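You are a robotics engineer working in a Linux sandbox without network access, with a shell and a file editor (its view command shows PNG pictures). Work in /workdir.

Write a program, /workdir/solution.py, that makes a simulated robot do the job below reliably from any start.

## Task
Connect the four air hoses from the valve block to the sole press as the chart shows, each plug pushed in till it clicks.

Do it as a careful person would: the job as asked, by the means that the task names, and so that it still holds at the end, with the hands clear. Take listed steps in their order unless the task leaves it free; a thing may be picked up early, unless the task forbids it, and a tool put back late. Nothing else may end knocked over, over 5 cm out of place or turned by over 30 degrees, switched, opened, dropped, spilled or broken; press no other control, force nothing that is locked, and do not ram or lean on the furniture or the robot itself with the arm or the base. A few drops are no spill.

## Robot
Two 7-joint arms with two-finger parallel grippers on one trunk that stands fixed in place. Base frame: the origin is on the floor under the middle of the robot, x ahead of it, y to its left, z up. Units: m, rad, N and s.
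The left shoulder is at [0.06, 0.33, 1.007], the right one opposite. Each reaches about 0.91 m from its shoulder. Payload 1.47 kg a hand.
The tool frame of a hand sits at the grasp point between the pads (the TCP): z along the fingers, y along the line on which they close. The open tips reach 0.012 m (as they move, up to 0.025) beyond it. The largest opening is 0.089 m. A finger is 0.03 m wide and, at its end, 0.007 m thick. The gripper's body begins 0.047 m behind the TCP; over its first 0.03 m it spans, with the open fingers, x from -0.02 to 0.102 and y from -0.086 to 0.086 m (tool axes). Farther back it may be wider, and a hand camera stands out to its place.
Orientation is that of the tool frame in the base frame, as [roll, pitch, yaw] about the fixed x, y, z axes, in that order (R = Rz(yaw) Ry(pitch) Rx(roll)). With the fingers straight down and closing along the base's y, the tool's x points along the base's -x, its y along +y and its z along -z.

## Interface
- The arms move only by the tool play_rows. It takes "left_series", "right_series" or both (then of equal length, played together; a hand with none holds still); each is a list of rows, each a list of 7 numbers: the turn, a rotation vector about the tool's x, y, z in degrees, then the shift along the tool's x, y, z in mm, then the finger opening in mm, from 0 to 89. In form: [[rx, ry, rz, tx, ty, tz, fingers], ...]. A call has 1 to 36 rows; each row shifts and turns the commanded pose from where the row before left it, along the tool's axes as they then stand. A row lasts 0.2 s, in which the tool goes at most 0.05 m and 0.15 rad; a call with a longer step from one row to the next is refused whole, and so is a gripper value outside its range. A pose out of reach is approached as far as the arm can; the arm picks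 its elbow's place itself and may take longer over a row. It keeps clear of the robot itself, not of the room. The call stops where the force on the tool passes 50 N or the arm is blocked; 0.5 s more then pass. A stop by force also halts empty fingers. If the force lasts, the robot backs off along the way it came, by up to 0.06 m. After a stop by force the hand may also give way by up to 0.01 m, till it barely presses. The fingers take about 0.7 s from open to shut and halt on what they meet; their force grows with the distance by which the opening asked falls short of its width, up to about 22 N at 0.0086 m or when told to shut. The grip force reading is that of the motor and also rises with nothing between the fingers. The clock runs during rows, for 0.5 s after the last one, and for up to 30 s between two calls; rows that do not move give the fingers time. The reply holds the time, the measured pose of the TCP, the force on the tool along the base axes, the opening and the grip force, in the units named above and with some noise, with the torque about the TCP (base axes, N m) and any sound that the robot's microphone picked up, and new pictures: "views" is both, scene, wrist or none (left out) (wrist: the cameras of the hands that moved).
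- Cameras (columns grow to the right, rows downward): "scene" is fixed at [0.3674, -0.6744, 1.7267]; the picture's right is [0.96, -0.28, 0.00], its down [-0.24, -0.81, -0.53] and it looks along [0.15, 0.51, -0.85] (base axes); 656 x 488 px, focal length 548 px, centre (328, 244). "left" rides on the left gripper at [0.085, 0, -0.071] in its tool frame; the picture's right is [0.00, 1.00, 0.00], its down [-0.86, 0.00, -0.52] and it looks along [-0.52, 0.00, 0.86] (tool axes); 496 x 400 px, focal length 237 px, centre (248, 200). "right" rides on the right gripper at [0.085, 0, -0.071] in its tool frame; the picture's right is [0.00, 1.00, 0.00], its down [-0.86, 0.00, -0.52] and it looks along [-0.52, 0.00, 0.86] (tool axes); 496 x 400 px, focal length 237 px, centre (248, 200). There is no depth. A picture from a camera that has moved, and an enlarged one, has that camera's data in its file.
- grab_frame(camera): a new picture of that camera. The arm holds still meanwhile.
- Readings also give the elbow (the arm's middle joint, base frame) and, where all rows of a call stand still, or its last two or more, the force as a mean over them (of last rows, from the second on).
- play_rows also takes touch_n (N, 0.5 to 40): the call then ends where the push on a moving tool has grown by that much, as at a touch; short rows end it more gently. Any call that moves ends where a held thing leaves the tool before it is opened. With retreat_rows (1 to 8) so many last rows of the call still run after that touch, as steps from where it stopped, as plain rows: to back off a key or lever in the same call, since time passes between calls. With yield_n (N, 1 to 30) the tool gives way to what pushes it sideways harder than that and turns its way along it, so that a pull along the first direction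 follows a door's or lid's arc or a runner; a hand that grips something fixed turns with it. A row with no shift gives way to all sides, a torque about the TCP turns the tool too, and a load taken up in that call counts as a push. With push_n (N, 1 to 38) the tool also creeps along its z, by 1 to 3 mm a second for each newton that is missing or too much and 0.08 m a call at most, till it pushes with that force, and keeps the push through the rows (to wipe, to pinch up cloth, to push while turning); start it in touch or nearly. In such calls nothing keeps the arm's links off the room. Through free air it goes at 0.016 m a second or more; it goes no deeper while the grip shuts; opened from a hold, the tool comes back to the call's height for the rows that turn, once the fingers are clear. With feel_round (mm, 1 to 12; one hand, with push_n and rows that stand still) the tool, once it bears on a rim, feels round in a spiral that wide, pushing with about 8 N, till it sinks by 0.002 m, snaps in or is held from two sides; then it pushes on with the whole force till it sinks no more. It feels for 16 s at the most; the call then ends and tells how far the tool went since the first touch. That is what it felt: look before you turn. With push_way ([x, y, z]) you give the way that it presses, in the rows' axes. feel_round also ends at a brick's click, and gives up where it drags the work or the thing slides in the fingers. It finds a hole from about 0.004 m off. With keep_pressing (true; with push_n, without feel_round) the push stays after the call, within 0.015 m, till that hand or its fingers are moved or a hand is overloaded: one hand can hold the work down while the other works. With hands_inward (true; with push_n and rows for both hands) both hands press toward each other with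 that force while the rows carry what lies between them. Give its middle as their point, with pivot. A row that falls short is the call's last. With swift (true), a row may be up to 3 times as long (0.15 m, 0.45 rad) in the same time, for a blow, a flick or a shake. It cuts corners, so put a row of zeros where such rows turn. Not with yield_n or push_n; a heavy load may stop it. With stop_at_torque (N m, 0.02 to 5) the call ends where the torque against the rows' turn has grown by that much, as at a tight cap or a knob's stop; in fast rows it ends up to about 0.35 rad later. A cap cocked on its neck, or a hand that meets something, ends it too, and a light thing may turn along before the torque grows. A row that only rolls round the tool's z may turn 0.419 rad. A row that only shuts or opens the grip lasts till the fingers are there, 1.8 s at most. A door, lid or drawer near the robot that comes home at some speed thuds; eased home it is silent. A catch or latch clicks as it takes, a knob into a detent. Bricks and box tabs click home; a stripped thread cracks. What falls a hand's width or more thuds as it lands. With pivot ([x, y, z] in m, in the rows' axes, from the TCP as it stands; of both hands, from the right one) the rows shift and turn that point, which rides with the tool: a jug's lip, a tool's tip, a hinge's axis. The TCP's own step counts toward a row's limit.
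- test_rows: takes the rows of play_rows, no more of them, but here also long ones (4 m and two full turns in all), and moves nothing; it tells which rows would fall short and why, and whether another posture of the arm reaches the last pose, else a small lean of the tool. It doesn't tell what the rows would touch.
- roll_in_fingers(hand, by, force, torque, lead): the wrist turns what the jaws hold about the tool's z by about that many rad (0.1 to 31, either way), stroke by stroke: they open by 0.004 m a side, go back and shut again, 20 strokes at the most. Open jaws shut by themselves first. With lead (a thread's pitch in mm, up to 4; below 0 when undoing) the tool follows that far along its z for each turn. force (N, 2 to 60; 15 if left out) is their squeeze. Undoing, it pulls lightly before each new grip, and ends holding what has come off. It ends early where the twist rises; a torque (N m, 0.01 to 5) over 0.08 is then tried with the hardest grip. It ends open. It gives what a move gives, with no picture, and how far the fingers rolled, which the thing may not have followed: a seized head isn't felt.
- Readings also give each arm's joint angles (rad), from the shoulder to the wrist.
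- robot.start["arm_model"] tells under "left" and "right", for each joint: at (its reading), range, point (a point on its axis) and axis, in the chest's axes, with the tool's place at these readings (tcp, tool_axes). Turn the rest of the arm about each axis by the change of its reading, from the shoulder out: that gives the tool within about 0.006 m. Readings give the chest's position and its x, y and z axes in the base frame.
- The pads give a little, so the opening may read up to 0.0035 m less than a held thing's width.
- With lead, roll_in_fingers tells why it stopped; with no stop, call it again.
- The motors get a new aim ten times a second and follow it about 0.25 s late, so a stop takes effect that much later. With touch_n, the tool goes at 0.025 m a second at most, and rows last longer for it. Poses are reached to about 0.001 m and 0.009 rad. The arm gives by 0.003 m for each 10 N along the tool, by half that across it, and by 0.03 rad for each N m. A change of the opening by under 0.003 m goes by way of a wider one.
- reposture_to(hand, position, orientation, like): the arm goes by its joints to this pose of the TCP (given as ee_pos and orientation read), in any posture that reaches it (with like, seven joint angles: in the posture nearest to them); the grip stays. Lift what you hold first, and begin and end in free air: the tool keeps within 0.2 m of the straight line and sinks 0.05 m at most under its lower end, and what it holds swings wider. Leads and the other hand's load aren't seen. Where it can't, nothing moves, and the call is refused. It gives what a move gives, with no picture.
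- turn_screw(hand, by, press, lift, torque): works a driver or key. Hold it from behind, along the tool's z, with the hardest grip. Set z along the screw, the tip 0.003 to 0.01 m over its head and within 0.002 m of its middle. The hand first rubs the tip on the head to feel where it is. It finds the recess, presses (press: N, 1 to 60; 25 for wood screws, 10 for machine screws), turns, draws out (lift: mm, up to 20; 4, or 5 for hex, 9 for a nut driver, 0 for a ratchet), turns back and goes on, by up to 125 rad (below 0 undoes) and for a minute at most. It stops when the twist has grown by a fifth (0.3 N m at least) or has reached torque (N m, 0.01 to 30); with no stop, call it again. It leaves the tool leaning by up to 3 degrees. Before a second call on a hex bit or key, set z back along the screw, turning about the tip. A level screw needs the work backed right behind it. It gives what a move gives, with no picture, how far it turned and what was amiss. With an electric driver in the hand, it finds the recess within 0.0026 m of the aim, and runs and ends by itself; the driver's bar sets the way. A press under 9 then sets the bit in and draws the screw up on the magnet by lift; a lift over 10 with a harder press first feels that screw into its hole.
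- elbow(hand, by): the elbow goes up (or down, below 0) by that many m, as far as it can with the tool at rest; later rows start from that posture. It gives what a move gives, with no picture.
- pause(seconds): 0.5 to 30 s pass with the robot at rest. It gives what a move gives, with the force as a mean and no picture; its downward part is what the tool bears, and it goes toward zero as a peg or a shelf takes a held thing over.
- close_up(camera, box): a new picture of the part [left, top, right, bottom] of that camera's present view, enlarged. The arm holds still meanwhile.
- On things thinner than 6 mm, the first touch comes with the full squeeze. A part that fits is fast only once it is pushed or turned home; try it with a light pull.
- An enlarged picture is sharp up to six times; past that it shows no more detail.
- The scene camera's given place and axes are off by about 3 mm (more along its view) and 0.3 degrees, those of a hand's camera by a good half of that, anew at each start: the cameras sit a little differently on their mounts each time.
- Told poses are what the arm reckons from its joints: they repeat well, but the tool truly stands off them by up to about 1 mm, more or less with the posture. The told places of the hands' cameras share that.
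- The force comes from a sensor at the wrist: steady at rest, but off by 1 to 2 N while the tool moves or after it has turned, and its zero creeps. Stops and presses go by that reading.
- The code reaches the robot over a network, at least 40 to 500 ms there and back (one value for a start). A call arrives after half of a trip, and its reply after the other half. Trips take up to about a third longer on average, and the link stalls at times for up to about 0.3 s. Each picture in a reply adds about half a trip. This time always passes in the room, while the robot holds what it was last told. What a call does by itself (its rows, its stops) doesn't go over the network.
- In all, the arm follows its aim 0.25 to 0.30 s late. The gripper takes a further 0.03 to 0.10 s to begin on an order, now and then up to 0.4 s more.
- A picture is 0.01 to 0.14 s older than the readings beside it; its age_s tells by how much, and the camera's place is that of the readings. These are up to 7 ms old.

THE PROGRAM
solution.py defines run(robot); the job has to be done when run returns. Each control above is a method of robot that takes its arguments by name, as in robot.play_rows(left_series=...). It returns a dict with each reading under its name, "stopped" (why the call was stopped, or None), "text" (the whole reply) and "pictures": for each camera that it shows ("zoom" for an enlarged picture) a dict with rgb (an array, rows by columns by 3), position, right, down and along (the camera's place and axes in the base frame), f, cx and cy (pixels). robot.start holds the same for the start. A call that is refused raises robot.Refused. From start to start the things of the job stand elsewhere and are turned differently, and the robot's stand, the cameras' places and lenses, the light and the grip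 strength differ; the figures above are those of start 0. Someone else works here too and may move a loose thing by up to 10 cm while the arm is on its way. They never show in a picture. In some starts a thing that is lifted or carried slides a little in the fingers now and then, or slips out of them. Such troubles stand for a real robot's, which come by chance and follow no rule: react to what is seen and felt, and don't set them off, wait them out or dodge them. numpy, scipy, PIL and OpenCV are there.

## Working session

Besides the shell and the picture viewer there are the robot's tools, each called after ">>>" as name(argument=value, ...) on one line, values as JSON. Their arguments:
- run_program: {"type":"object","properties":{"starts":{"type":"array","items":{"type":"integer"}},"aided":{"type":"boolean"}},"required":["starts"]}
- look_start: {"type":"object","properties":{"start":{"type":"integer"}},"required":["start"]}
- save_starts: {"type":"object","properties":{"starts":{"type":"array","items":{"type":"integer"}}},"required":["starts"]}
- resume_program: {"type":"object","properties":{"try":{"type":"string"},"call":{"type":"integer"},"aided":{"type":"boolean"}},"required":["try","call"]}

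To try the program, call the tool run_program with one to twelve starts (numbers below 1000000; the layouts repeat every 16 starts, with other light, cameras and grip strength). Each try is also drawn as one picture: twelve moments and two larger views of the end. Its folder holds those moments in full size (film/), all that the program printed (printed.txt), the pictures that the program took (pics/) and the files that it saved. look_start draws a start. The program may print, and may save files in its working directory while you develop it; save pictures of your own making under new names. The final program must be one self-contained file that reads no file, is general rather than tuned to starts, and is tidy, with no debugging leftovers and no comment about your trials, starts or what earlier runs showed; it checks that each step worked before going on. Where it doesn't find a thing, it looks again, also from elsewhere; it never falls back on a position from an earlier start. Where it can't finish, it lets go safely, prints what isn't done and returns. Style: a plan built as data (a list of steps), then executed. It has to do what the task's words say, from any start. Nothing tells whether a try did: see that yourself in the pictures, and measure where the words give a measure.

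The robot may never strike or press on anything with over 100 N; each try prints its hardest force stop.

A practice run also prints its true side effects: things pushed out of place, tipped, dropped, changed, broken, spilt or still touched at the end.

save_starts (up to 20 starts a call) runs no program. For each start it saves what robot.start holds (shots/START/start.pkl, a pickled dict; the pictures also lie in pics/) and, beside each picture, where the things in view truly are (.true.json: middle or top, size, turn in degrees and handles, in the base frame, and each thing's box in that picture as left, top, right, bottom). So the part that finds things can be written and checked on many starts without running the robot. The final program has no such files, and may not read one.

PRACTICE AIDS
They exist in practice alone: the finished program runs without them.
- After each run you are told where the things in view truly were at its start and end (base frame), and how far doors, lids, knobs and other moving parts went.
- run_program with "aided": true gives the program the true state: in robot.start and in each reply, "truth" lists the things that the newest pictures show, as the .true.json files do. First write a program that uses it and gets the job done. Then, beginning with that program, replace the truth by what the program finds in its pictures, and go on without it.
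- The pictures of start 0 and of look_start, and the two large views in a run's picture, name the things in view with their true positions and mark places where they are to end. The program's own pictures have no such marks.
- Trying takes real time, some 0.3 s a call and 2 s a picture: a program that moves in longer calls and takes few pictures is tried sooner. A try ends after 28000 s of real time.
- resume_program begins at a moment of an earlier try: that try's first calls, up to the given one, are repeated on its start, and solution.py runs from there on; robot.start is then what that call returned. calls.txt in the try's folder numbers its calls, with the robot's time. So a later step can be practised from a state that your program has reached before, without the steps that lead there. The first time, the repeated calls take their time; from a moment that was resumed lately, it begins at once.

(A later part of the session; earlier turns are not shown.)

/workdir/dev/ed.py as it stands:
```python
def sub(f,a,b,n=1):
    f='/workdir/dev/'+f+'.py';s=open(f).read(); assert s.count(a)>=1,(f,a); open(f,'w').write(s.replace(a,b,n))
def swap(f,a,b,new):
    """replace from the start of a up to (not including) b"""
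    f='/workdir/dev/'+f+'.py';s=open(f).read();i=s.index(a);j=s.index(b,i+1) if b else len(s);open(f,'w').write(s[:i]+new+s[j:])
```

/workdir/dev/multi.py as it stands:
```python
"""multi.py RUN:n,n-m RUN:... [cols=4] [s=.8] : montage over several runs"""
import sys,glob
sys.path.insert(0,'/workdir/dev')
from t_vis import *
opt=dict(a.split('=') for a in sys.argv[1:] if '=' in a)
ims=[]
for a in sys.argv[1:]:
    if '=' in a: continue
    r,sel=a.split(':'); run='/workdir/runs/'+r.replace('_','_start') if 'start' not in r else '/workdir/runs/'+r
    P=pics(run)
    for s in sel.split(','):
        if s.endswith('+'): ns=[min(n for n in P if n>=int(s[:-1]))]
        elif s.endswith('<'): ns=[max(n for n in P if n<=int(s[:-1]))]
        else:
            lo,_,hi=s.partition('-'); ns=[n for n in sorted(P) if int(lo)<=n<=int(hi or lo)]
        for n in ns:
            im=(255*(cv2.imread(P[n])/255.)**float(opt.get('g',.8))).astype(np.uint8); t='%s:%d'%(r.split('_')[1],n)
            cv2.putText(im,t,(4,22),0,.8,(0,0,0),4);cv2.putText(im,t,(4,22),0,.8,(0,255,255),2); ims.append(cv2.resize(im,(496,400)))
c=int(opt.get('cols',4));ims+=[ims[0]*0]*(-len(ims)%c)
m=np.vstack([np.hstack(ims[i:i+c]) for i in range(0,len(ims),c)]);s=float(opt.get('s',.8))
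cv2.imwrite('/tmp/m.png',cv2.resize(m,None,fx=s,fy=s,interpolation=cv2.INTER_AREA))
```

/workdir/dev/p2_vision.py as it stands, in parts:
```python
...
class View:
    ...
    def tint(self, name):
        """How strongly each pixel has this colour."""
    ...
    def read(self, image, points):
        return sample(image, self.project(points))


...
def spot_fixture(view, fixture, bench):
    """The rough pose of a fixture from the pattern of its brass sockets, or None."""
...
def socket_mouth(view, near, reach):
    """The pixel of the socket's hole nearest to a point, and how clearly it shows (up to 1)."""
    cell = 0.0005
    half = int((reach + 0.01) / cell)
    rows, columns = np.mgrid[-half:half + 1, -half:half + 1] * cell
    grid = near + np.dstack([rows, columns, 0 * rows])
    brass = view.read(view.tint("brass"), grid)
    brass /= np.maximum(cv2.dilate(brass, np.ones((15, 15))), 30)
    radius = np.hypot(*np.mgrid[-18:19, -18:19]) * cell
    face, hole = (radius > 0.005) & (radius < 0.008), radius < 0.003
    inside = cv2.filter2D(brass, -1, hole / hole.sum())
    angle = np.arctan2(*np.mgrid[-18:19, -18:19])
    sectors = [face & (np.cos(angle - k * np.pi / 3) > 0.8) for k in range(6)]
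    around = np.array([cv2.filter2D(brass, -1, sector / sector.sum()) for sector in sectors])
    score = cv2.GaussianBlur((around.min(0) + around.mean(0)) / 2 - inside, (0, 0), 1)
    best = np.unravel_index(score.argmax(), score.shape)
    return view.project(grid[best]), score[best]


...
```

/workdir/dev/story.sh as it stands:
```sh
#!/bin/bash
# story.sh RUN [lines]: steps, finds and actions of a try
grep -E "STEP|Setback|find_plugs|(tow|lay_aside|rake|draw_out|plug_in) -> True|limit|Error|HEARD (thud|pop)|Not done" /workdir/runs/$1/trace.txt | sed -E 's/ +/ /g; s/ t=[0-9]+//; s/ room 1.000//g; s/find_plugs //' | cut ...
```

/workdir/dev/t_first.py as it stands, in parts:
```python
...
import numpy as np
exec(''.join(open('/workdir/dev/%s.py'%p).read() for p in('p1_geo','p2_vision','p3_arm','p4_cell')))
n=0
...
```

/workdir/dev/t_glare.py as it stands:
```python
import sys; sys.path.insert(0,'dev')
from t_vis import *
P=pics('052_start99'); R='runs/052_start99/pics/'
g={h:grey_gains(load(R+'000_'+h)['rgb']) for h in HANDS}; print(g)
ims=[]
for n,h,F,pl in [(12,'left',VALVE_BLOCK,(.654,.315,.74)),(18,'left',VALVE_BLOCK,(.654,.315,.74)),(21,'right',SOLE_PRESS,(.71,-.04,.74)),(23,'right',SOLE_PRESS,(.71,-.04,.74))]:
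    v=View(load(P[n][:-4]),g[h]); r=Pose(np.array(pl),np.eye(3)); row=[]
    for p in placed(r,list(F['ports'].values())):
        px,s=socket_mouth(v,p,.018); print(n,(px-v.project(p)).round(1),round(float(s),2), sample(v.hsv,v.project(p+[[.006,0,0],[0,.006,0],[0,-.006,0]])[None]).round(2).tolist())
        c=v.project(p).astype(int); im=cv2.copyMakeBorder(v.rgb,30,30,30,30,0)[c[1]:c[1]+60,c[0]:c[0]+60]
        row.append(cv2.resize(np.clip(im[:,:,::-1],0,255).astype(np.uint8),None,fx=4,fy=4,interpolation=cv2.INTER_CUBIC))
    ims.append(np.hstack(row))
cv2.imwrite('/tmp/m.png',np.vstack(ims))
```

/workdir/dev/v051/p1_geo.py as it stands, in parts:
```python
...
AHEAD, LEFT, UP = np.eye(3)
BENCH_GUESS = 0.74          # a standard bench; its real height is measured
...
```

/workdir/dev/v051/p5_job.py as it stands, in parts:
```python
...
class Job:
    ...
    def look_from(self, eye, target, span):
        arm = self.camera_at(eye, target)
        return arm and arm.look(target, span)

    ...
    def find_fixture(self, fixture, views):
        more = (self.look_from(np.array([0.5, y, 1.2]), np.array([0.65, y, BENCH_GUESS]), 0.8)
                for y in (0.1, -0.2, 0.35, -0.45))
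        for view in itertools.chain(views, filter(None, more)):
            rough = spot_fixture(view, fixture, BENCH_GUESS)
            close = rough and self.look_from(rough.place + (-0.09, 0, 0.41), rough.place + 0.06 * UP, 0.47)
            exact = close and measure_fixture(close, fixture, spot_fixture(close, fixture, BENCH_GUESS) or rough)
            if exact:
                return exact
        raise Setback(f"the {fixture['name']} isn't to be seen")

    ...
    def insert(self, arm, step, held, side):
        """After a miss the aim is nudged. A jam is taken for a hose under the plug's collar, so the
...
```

View /tmp/m.png

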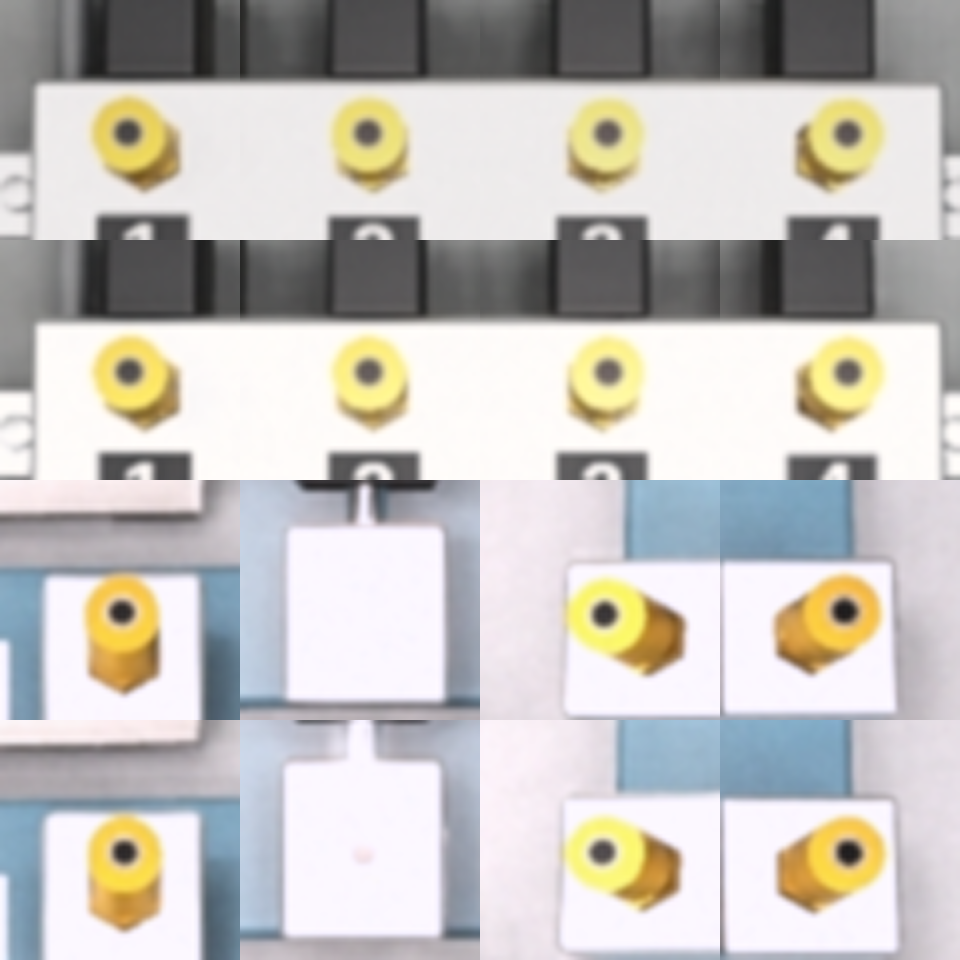

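```bash
cd /workdir; python - <<'EOF'
import sys; sys.path.insert(0,'dev')
from ed import *
sub('p2_vision','''    brass = view.read(view.tint("brass"), grid)
''','''    brass = view.read(np.maximum(view.tint("brass"), view.tint("yellow")), grid)      # glare turns it yellow
''')
sub('p5_job','''        for view in itertools.chain(views, filter(None, more)):
            rough = spot_fixture(view, fixture, BENCH_GUESS)
            close = rough and self.look_from(rough.place + (-0.09, 0, 0.41), rough.place + 0.06 * UP, 0.47)
''','''        eyes = itertools.cycle([(-0.09, 0, 0.41), (-0.19, 0.05, 0.4), (-0.14, -0.08, 0.42), (-0.02, 0.03, 0.4)])
        for view in itertools.chain(views, filter(None, more)):
            rough = spot_fixture(view, fixture, BENCH_GUESS)
            close = rough and self.look_from(rough.place + next(eyes), rough.place + 0.06 * UP, 0.47)
''')
EOF
python dev/t_glare.py | cut -c1-22; bash dev/story.sh 052_start126 200 | cut -c1-200 | sed -n '/red/,$p'; grep -n -B12 -A4 "50 N\|passed" runs/052_start126/trace.txt | grep -v supports | cut -c1-250
```

```text
{'left': array([1.0254
12 [1.5 2.1] 0.73 [[[4
12 [1.6 2.6] 0.72 [[[5
12 [1.1 2.6] 0.71 [[[5
12 [1.1 2.6] 0.71 [[[5
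18 [1.5 2.1] 0.73 [[[4
18 [1.6 2.1] 0.72 [[[5
18 [1.  2.1] 0.71 [[[5
18 [1.1 2.1] 0.72 [[[5
21 [0.  2.6] 0.75 [[[4
21 [30.6 30.5] 0.0 [[[
21 [0.5 3.2] 0.71 [[[5
21 [0.  2.2] 0.74 [[[3
23 [0.  2.1] 0.73 [[[4
23 [30.6 30.6] 0.0 [[[
23 [0.5 2.7] 0.78 [[[5
23 [0.6 2.2] 0.73 [[[4
 #243 red -> [P([ 0.5757 -0.0943 0.7908] z=[-0.363 -0.911 -0.198]), P([0.526 0.2577 0.7471] z=[0.105 0.995 0. ])]
#243 STEP ('red', '2', 'HEEL')
 #247 red -> [P([0.5258 0.2695 0.7471] z=[0.035 0.999 0. ]), P([ 0.5755 -0.0943 0.793 ] z=[-0.363 -0.912 -0.193])]
 #281 plug_in -> True
#285 STEP ('red', 'HEEL', '2')
 #289 red -> [P([ 0.5668 -0.1057 0.7825] z=[-0.234 -0.706 -0.668])]
Setback: the fingers have no good hold of the red plug.
#306 STEP ('red', 'HEEL', '2')
 #310 red -> [P([ 0.5688 -0.1083 0.7718] z=[-0.252 -0.851 -0.462])]
Setback: the red plug doesn't lie as it was seen.
#316 STEP ('red', 'HEEL', '2')
 #320 red -> [P([ 0.5691 -0.1087 0.7708] z=[-0.262 -0.864 -0.43 ])]
Setback: the red plug doesn't lie as it was seen.
#331 STEP ('red', 'HEEL', '2')
 #335 red -> [P([ 0.569 -0.1088 0.7727] z=[-0.254 -0.852 -0.458])]
Setback: the red plug doesn't lie as it was seen.
#346 STEP ('red', 'HEEL', '2')
 #350 red -> [P([ 0.569 -0.1084 0.772 ] z=[-0.255 -0.853 -0.456])]
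 #367 draw_out -> True
#371 STEP ('red', 'HEEL', '2')
 #375 red -> [P([ 0.564 -0.1171 0.7709] z=[-0.28 -0.864 -0.419])]
 #380 play_rows stopped in row 14 (right hand): the force on the tool passed its limit at 50 N (the readings are from after the stop); the commanded pose is now the measu
 #381 rake -> True
#385 STEP ('red', 'HEEL', '2')
 #397 red -> [P([ 0.5545 -0.1132 0.7735] z=[-0.382 -0.832 -0.402])]
 #430 plug_in -> True
 #438 green -> [P([ 0.4068 -0.2315 0.7471] z=[-0.616 -0.788 0. ]), P([0.4734 0.2686 0.7471] z=[-0.105 0.995 0. ])]
#438 STEP ('green', '1', 'INNER')
 #440 green -> [P([ 0.4068 -0.2315 0.7471] z=[-0.616 -0.788 0. ]), P([0.4734 0.2688 0.7471] z=[-0.105 0.995 0. ])]
 #472 plug_in -> True
#476 STEP ('green', 'INNER', '1')
 #477 green -> [P([ 0.4174 -0.2073 0.7471] z=[-0.559 -0.829 0. ])]
 #509 plug_in -> True
281-  #357 t=759 removals -> [R(left c-0.8 l88 s0), R(right c-0.8 l-88 s0), R(left c-0.8 l-88 s0), R(left c-0.7 l70 s0)]
282-   #365 grip left 0 [0.604  0.0346 0.9234] w 0.0036 21.1 q [ 0.46  0.52  0.03  1.46  0.02  1.13 -1.  ]
283-   #366 play_rows stopped in row 2 (left hand): the force on the tool changed by as much as was asked; the commanded pose now lies on the row's line, as far along as the tool got  []
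284-  #367 t=793 lay_down -> None
285-  #367 t=793 draw_out -> True
286-   #368 grip left 0.024 [0.6044 0.0347 0.8894] w 0.0237 0.0 q [ 0.45  0.56  0.04  1.51  0.01  1.05 -1.  ]
287-#371 t=805 STEP ('red', 'HEEL', '2')
289-  #374 t=809 measure_plug red -> P([ 0.564  -0.1171  0.7709] z=[-0.28  -0.864 -0.419] room 1.000)
290-  #375 t=812 find_plugs red -> [P([ 0.564  -0.1171  0.7709] z=[-0.28  -0.864 -0.419] room 1.000)]
291-  #375 t=812 strokes -> [R(right c-0.0 l0 s0), R(left c-0.0 l0 s0), R(right c-0.0 l0 s0), R(left c-0.0 l0 s0)]
292-   #379 play_rows stopped in row 16 (right hand): the force on the tool changed by as much as was asked; the commanded pose now lies on the row's line, as far along as the tool got  []
293:   #380 play_rows stopped in row 14 (right hand): the force on the tool passed its limit at 50 N (the readings are from after the stop); the commanded pose is now the measured one  []
294-  #381 t=834 rake -> True
295-   #382 grip right 0.024 [ 0.5551 -0.1134  0.8142] w 0.0237 0.1 q [ 0.38  0.43  0.04  1.94 -0.03  0.76 -2.36]
296-#385 t=849 STEP ('red', 'HEEL', '2')
```

>>> save_starts(starts=[5000,5001,5002,5003,5004,5005,5006,5007,5008,5009,5010,5011,5012,5013,5014,5015,5016,5017,5018,5019])

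```text
shots/5000: start.pkl, pics/000_scene.true.json, pics/000_right.true.json, pics/000_left.true.json
shots/5001: start.pkl, pics/000_scene.true.json, pics/000_right.true.json, pics/000_left.true.json
shots/5002: start.pkl, pics/000_scene.true.json, pics/000_right.true.json, pics/000_left.true.json
shots/5003: start.pkl, pics/000_scene.true.json, pics/000_right.true.json, pics/000_left.true.json
shots/5004: start.pkl, pics/000_scene.true.json, pics/000_right.true.json, pics/000_left.true.json
shots/5005: start.pkl, pics/000_scene.true.json, pics/000_right.true.json, pics/000_left.true.json
shots/5006: start.pkl, pics/000_scene.true.json, pics/000_right.true.json, pics/000_left.true.json
shots/5007: start.pkl, pics/000_scene.true.json, pics/000_right.true.json, pics/000_left.true.json
shots/5008: start.pkl, pics/000_scene.true.json, pics/000_right.true.json, pics/000_left.true.json
shots/5009: start.pkl, pics/000_scene.true.json, pics/000_right.true.json, pics/000_left.true.json
shots/5010: start.pkl, pics/000_scene.true.json, pics/000_right.true.json, pics/000_left.true.json
shots/5011: start.pkl, pics/000_scene.true.json, pics/000_right.true.json, pics/000_left.true.json
shots/5012: start.pkl, pics/000_scene.true.json, pics/000_right.true.json, pics/000_left.true.json
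shots/5013: start.pkl, pics/000_scene.true.json, pics/000_right.true.json, pics/000_left.true.json
shots/5014: start.pkl, pics/000_scene.true.json, pics/000_right.true.json, pics/000_left.true.json
shots/5015: start.pkl, pics/000_scene.true.json, pics/000_right.true.json, pics/000_left.true.json
shots/5016: start.pkl, pics/000_scene.true.json, pics/000_right.true.json, pics/000_left.true.json
shots/5017: start.pkl, pics/000_scene.true.json, pics/000_right.true.json, pics/000_left.true.json
shots/5018: start.pkl, pics/000_scene.true.json, pics/000_right.true.json, pics/000_left.true.json
shots/5019: start.pkl, pics/000_scene.true.json, pics/000_right.true.json, pics/000_left.true.json
```

```bash
cd /workdir; awk '/^#285 /,/^#385 /' runs/052_start126/trace.txt | cut -c1-200 | head -60; sed -n 374,386p runs/052_start126/calls.txt;  python dev/multi.py 052_126:286,292,294,309,313,319,326,328,341,343,374,386 cols=4 s=.7
```

```text
#285 t=590 STEP ('red', 'HEEL', '2')
     supports [0.71, 0.55, 0.71, 0.5, 0.52, 0.38, 0.71, 0.61, 0.87, 0.42, 0.38, 0.41, 0.45, 0.45, 0.44, 0.4, 0.41, 0.27, 0.53, 0.48, 0.53, 0.46, 0.47, 0.45, 0.58, 0.56, 0.56]
  #288 t=593 measure_plug red -> P([ 0.5668 -0.1057  0.7825] z=[-0.234 -0.706 -0.668] room 1.000)
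  #289 t=597 find_plugs red -> [P([ 0.5668 -0.1057  0.7825] z=[-0.234 -0.706 -0.668] room 1.000)]
  #289 t=597 best_routes -> [R(right c3.5 l45 s260), R(left c5.5 l45 s190)]
     supports [0.78, 0.78, 0.78, 0.78, 0.78, 0.78, 0.74, 0.74, 0.73, 0.47, 0.4, 0.5, 0.36, 0.5, 0.54, 0.66, 0.67, 0.65, 0.72, 0.62, 0.73, 0.63, 0.63, 0.64, 0.77, 0.76, 0.61]
  #292 t=604 measure_plug red -> P([ 0.5665 -0.1043  0.7829] z=[-0.263 -0.753 -0.603] room 1.000)
     supports [0.86]
  #294 t=607 measure_plug red -> P([ 0.566  -0.1039  0.7831] z=[-0.239 -0.702 -0.671] room 1.000)
   #300 grip right 0 [ 0.5624 -0.1146  0.8013] w 0.0097 20.7 q [ 0.4   0.49  0.01  1.88 -0.06  0.81  2.35]
Setback: the fingers have no good hold of the red plug.
   #301 grip right 0.024 [ 0.5624 -0.1146  0.8006] w 0.0237 0.2 q [ 0.4   0.49  0.01  1.88 -0.06  0.81  2.35]
   #302 play_rows stopped in row 9 (right hand): the force on the tool changed by as much as was asked; the commanded pose now lies on the row's line, as far along as the tool got  []
#306 t=648 STEP ('red', 'HEEL', '2')
     supports [0.62, 0.63, 0.73, 0.68, 0.62, 0.41, 0.73, 0.67, 0.74, 0.39, 0.34, 0.39, 0.52, 0.47, 0.51, 0.34, 0.36, 0.4, 0.57, 0.5, 0.56, 0.43, 0.43, 0.43, 0.75, 0.56, 0.53]
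  #309 t=652 measure_plug red -> P([ 0.5688 -0.1083  0.7718] z=[-0.252 -0.851 -0.462] room 1.000)
  #310 t=656 find_plugs red -> [P([ 0.5688 -0.1083  0.7718] z=[-0.252 -0.851 -0.462] room 1.000)]
  #310 t=656 best_routes -> [R(right c3.6 l45 s260), R(left c5.6 l45 s190)]
     supports [0.35, 0.3, 0.36, 0.47, 0.41, 0.47, 0.39, 0.43, 0.39, 0.28, 0.24, 0.31, 0.24, 0.23, 0.18, 0.27, 0.3, 0.23, 0.28, 0.35, 0.37, 0.33, 0.31, 0.27, 0.31, 0.34, 0.33]
  #313 t=663 measure_plug red -> None
Setback: the red plug doesn't lie as it was seen.
#316 t=675 STEP ('red', 'HEEL', '2')
     supports [0.62, 0.62, 0.74, 0.61, 0.74, 0.44, 0.74, 0.62, 0.73, 0.39, 0.34, 0.38, 0.53, 0.48, 0.53, 0.34, 0.41, 0.39, 0.56, 0.52, 0.53, 0.42, 0.42, 0.4, 0.73, 0.52, 0.64]
  #319 t=679 measure_plug red -> P([ 0.5691 -0.1087  0.7708] z=[-0.262 -0.864 -0.43 ] room 1.000)
  #320 t=683 find_plugs red -> [P([ 0.5691 -0.1087  0.7708] z=[-0.262 -0.864 -0.43 ] room 1.000)]
  #320 t=683 tow -> False
  #323 t=683 rests -> [P([ 0.4391 -0.0305  0.7472] z=[-0.279 -0.96  -0.   ]), P([ 0.4291 -0.0305  0.7472] z=[-0.295 -0.956 -0.   ]), P([ 0.4491 -0.0105  0.7472] z=[-0.296 -0.955 -0.   ])]
  #323 t=683 removals -> [R(right c-0.0 l-88 s0), R(left c0.3 l70 s0), R(right c0.3 l70 s0), R(right c0.3 l-88 s0)]
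     supports [0.79, 0.79, 0.81, 0.62, 0.64, 0.69, 0.78, 0.77, 0.79, 0.43, 0.41, 0.58, 0.67, 0.69, 0.77, 0.66, 0.71, 0.71, 0.68, 0.46, 0.66, 0.49, 0.46, 0.44, 0.6, 0.59, 0.58]
  #326 t=691 measure_plug red -> P([ 0.5686 -0.1076  0.7912] z=[-0.228 -0.796 -0.561] room 1.000)
     supports [0.63, 0.86]
  #328 t=694 measure_plug red -> P([ 0.5682 -0.1083  0.7724] z=[-0.224 -0.806 -0.548] room 1.000)
Setback: the red plug doesn't lie as it was seen.
#331 t=707 STEP ('red', 'HEEL', '2')
     supports [0.62, 0.63, 0.74, 0.7, 0.62, 0.45, 0.74, 0.68, 0.74, 0.39, 0.34, 0.38, 0.52, 0.52, 0.53, 0.34, 0.42, 0.39, 0.55, 0.51, 0.5, 0.43, 0.42, 0.46, 0.67, 0.67, 0.66]
  #334 t=710 measure_plug red -> P([ 0.569  -0.1088  0.7727] z=[-0.254 -0.852 -0.458] room 1.000)
  #335 t=714 find_plugs red -> [P([ 0.569  -0.1088  0.7727] z=[-0.254 -0.852 -0.458] room 1.000)]
  #338 t=714 rests -> [P([ 0.4391 -0.0305  0.7472] z=[-0.279 -0.96  -0.   ]), P([ 0.4291 -0.0305  0.7472] z=[-0.295 -0.956 -0.   ]), P([ 0.4491 -0.0105  0.7472] z=[-0.296 -0.955 -0.   ])]
  #338 t=714 removals -> [R(right c0.3 l-88 s0), R(right c0.4 l88 s0), R(right c0.6 l-70 s0), R(right c0.6 l-88 s0)]
     supports [0.79, 0.79, 0.82, 0.75, 0.65, 0.74, 0.75, 0.72, 0.77, 0.54, 0.39, 0.54, 0.59, 0.6, 0.79, 0.67, 0.59, 0.72, 0.67, 0.65, 0.75, 0.49, 0.54, 0.53, 0.6, 0.62, 0.61]
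  #341 t=722 measure_plug red -> P([ 0.5694 -0.1056  0.7945] z=[-0.237 -0.804 -0.545] room 1.000)
     supports [0.52, 0.48, 0.53, 0.22, 0.77, 0.55, 0.55, 0.56, 0.31, 0.22, 0.28, 0.16, 0.33, 0.27, 0.18, 0.56, 0.51, 0.25, 0.53, 0.79, 0.78, 0.56, 0.56, 0.24, 0.5, 0.76, 0.32]
  #343 t=725 measure_plug red -> P([ 0.5686 -0.1082  0.7737] z=[-0.218 -0.799 -0.56 ] room 1.000)
Setback: the red plug doesn't lie as it was seen.
#346 t=738 STEP ('red', 'HEEL', '2')
     supports [0.62, 0.63, 0.74, 0.71, 0.61, 0.47, 0.74, 0.68, 0.74, 0.36, 0.34, 0.37, 0.52, 0.5, 0.52, 0.34, 0.31, 0.4, 0.54, 0.51, 0.54, 0.43, 0.43, 0.46, 0.67, 0.61, 0.74]
  #349 t=742 measure_plug red -> P([ 0.569  -0.1084  0.772 ] z=[-0.255 -0.853 -0.456] room 1.000)
  #350 t=745 find_plugs red -> [P([ 0.569  -0.1084  0.772 ] z=[-0.255 -0.853 -0.456] room 1.000)]
  #357 t=759 rests -> [P([0.499  0.0896 0.7472] z=[-0.532 -0.847 -0.   ]), P([0.499  0.0696 0.7472] z=[-0.41  -0.912 -0.   ]), P([0.489  0.0496 0.7472] z=[-0.357 -0.934 -0.   ])]
  #357 t=759 removals -> [R(left c-0.8 l88 s0), R(right c-0.8 l-88 s0), R(left c-0.8 l-88 s0), R(left c-0.7 l70 s0)]
   #365 grip left 0 [0.604  0.0346 0.9234] w 0.0036 21.1 q [ 0.46  0.52  0.03  1.46  0.02  1.13 -1.  ]
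   #366 play_rows stopped in row 2 (left hand): the force on the tool changed by as much as was asked; the commanded pose now lies on the row's line, as far along as the tool got  []
  #367 t=793 lay_down -> None
  #367 t=793 draw_out -> True
   #368 grip left 0.024 [0.6044 0.0347 0.8894] w 0.0237 0.0 q [ 0.45  0.56  0.04  1.51  0.01  1.05 -1.  ]
#371 t=805 STEP ('red', 'HEEL', '2')
     supports [0.77, 0.77, 0.77, 0.76, 0.77, 0.47, 0.77, 0.77, 0.71, 0.45, 0.32, 0.45, 0.58, 0.51, 0.48, 0.45, 0.34, 0.32, 0.59, 0.59, 0.6, 0.49, 0.49, 0.39, 0.66, 0.68, 0.66]
  #374 t=809 measure_plug red -> P([ 0.564  -0.1171  0.7709] z=[-0.28  -0.864 -0.419] room 1.000)
  #375 t=812 find_plugs red -> [P([ 0.564  -0.1171  0.7709] z=[-0.28  -0.864 -0.419] room 1.000)]
  #375 t=812 strokes -> [R(right c-0.0 l0 s0), R(left c-0.0 l0 s0), R(right c-0.0 l0 s0), R(left c-0.0 l0 s0)]
374 809.0 s close_up
375 812.5 s reposture_to
376 816.6 s reposture_to
377 819.4 s play_rows
378 824.9 s play_rows
379 829.2 s play_rows
380 832.6 s play_rows
381 833.7 s play_rows
382 835.4 s play_rows
383 844.4 s play_rows
384 846.5 s play_rows
385 849.4 s reposture_to
386 849.7 s close_up
```

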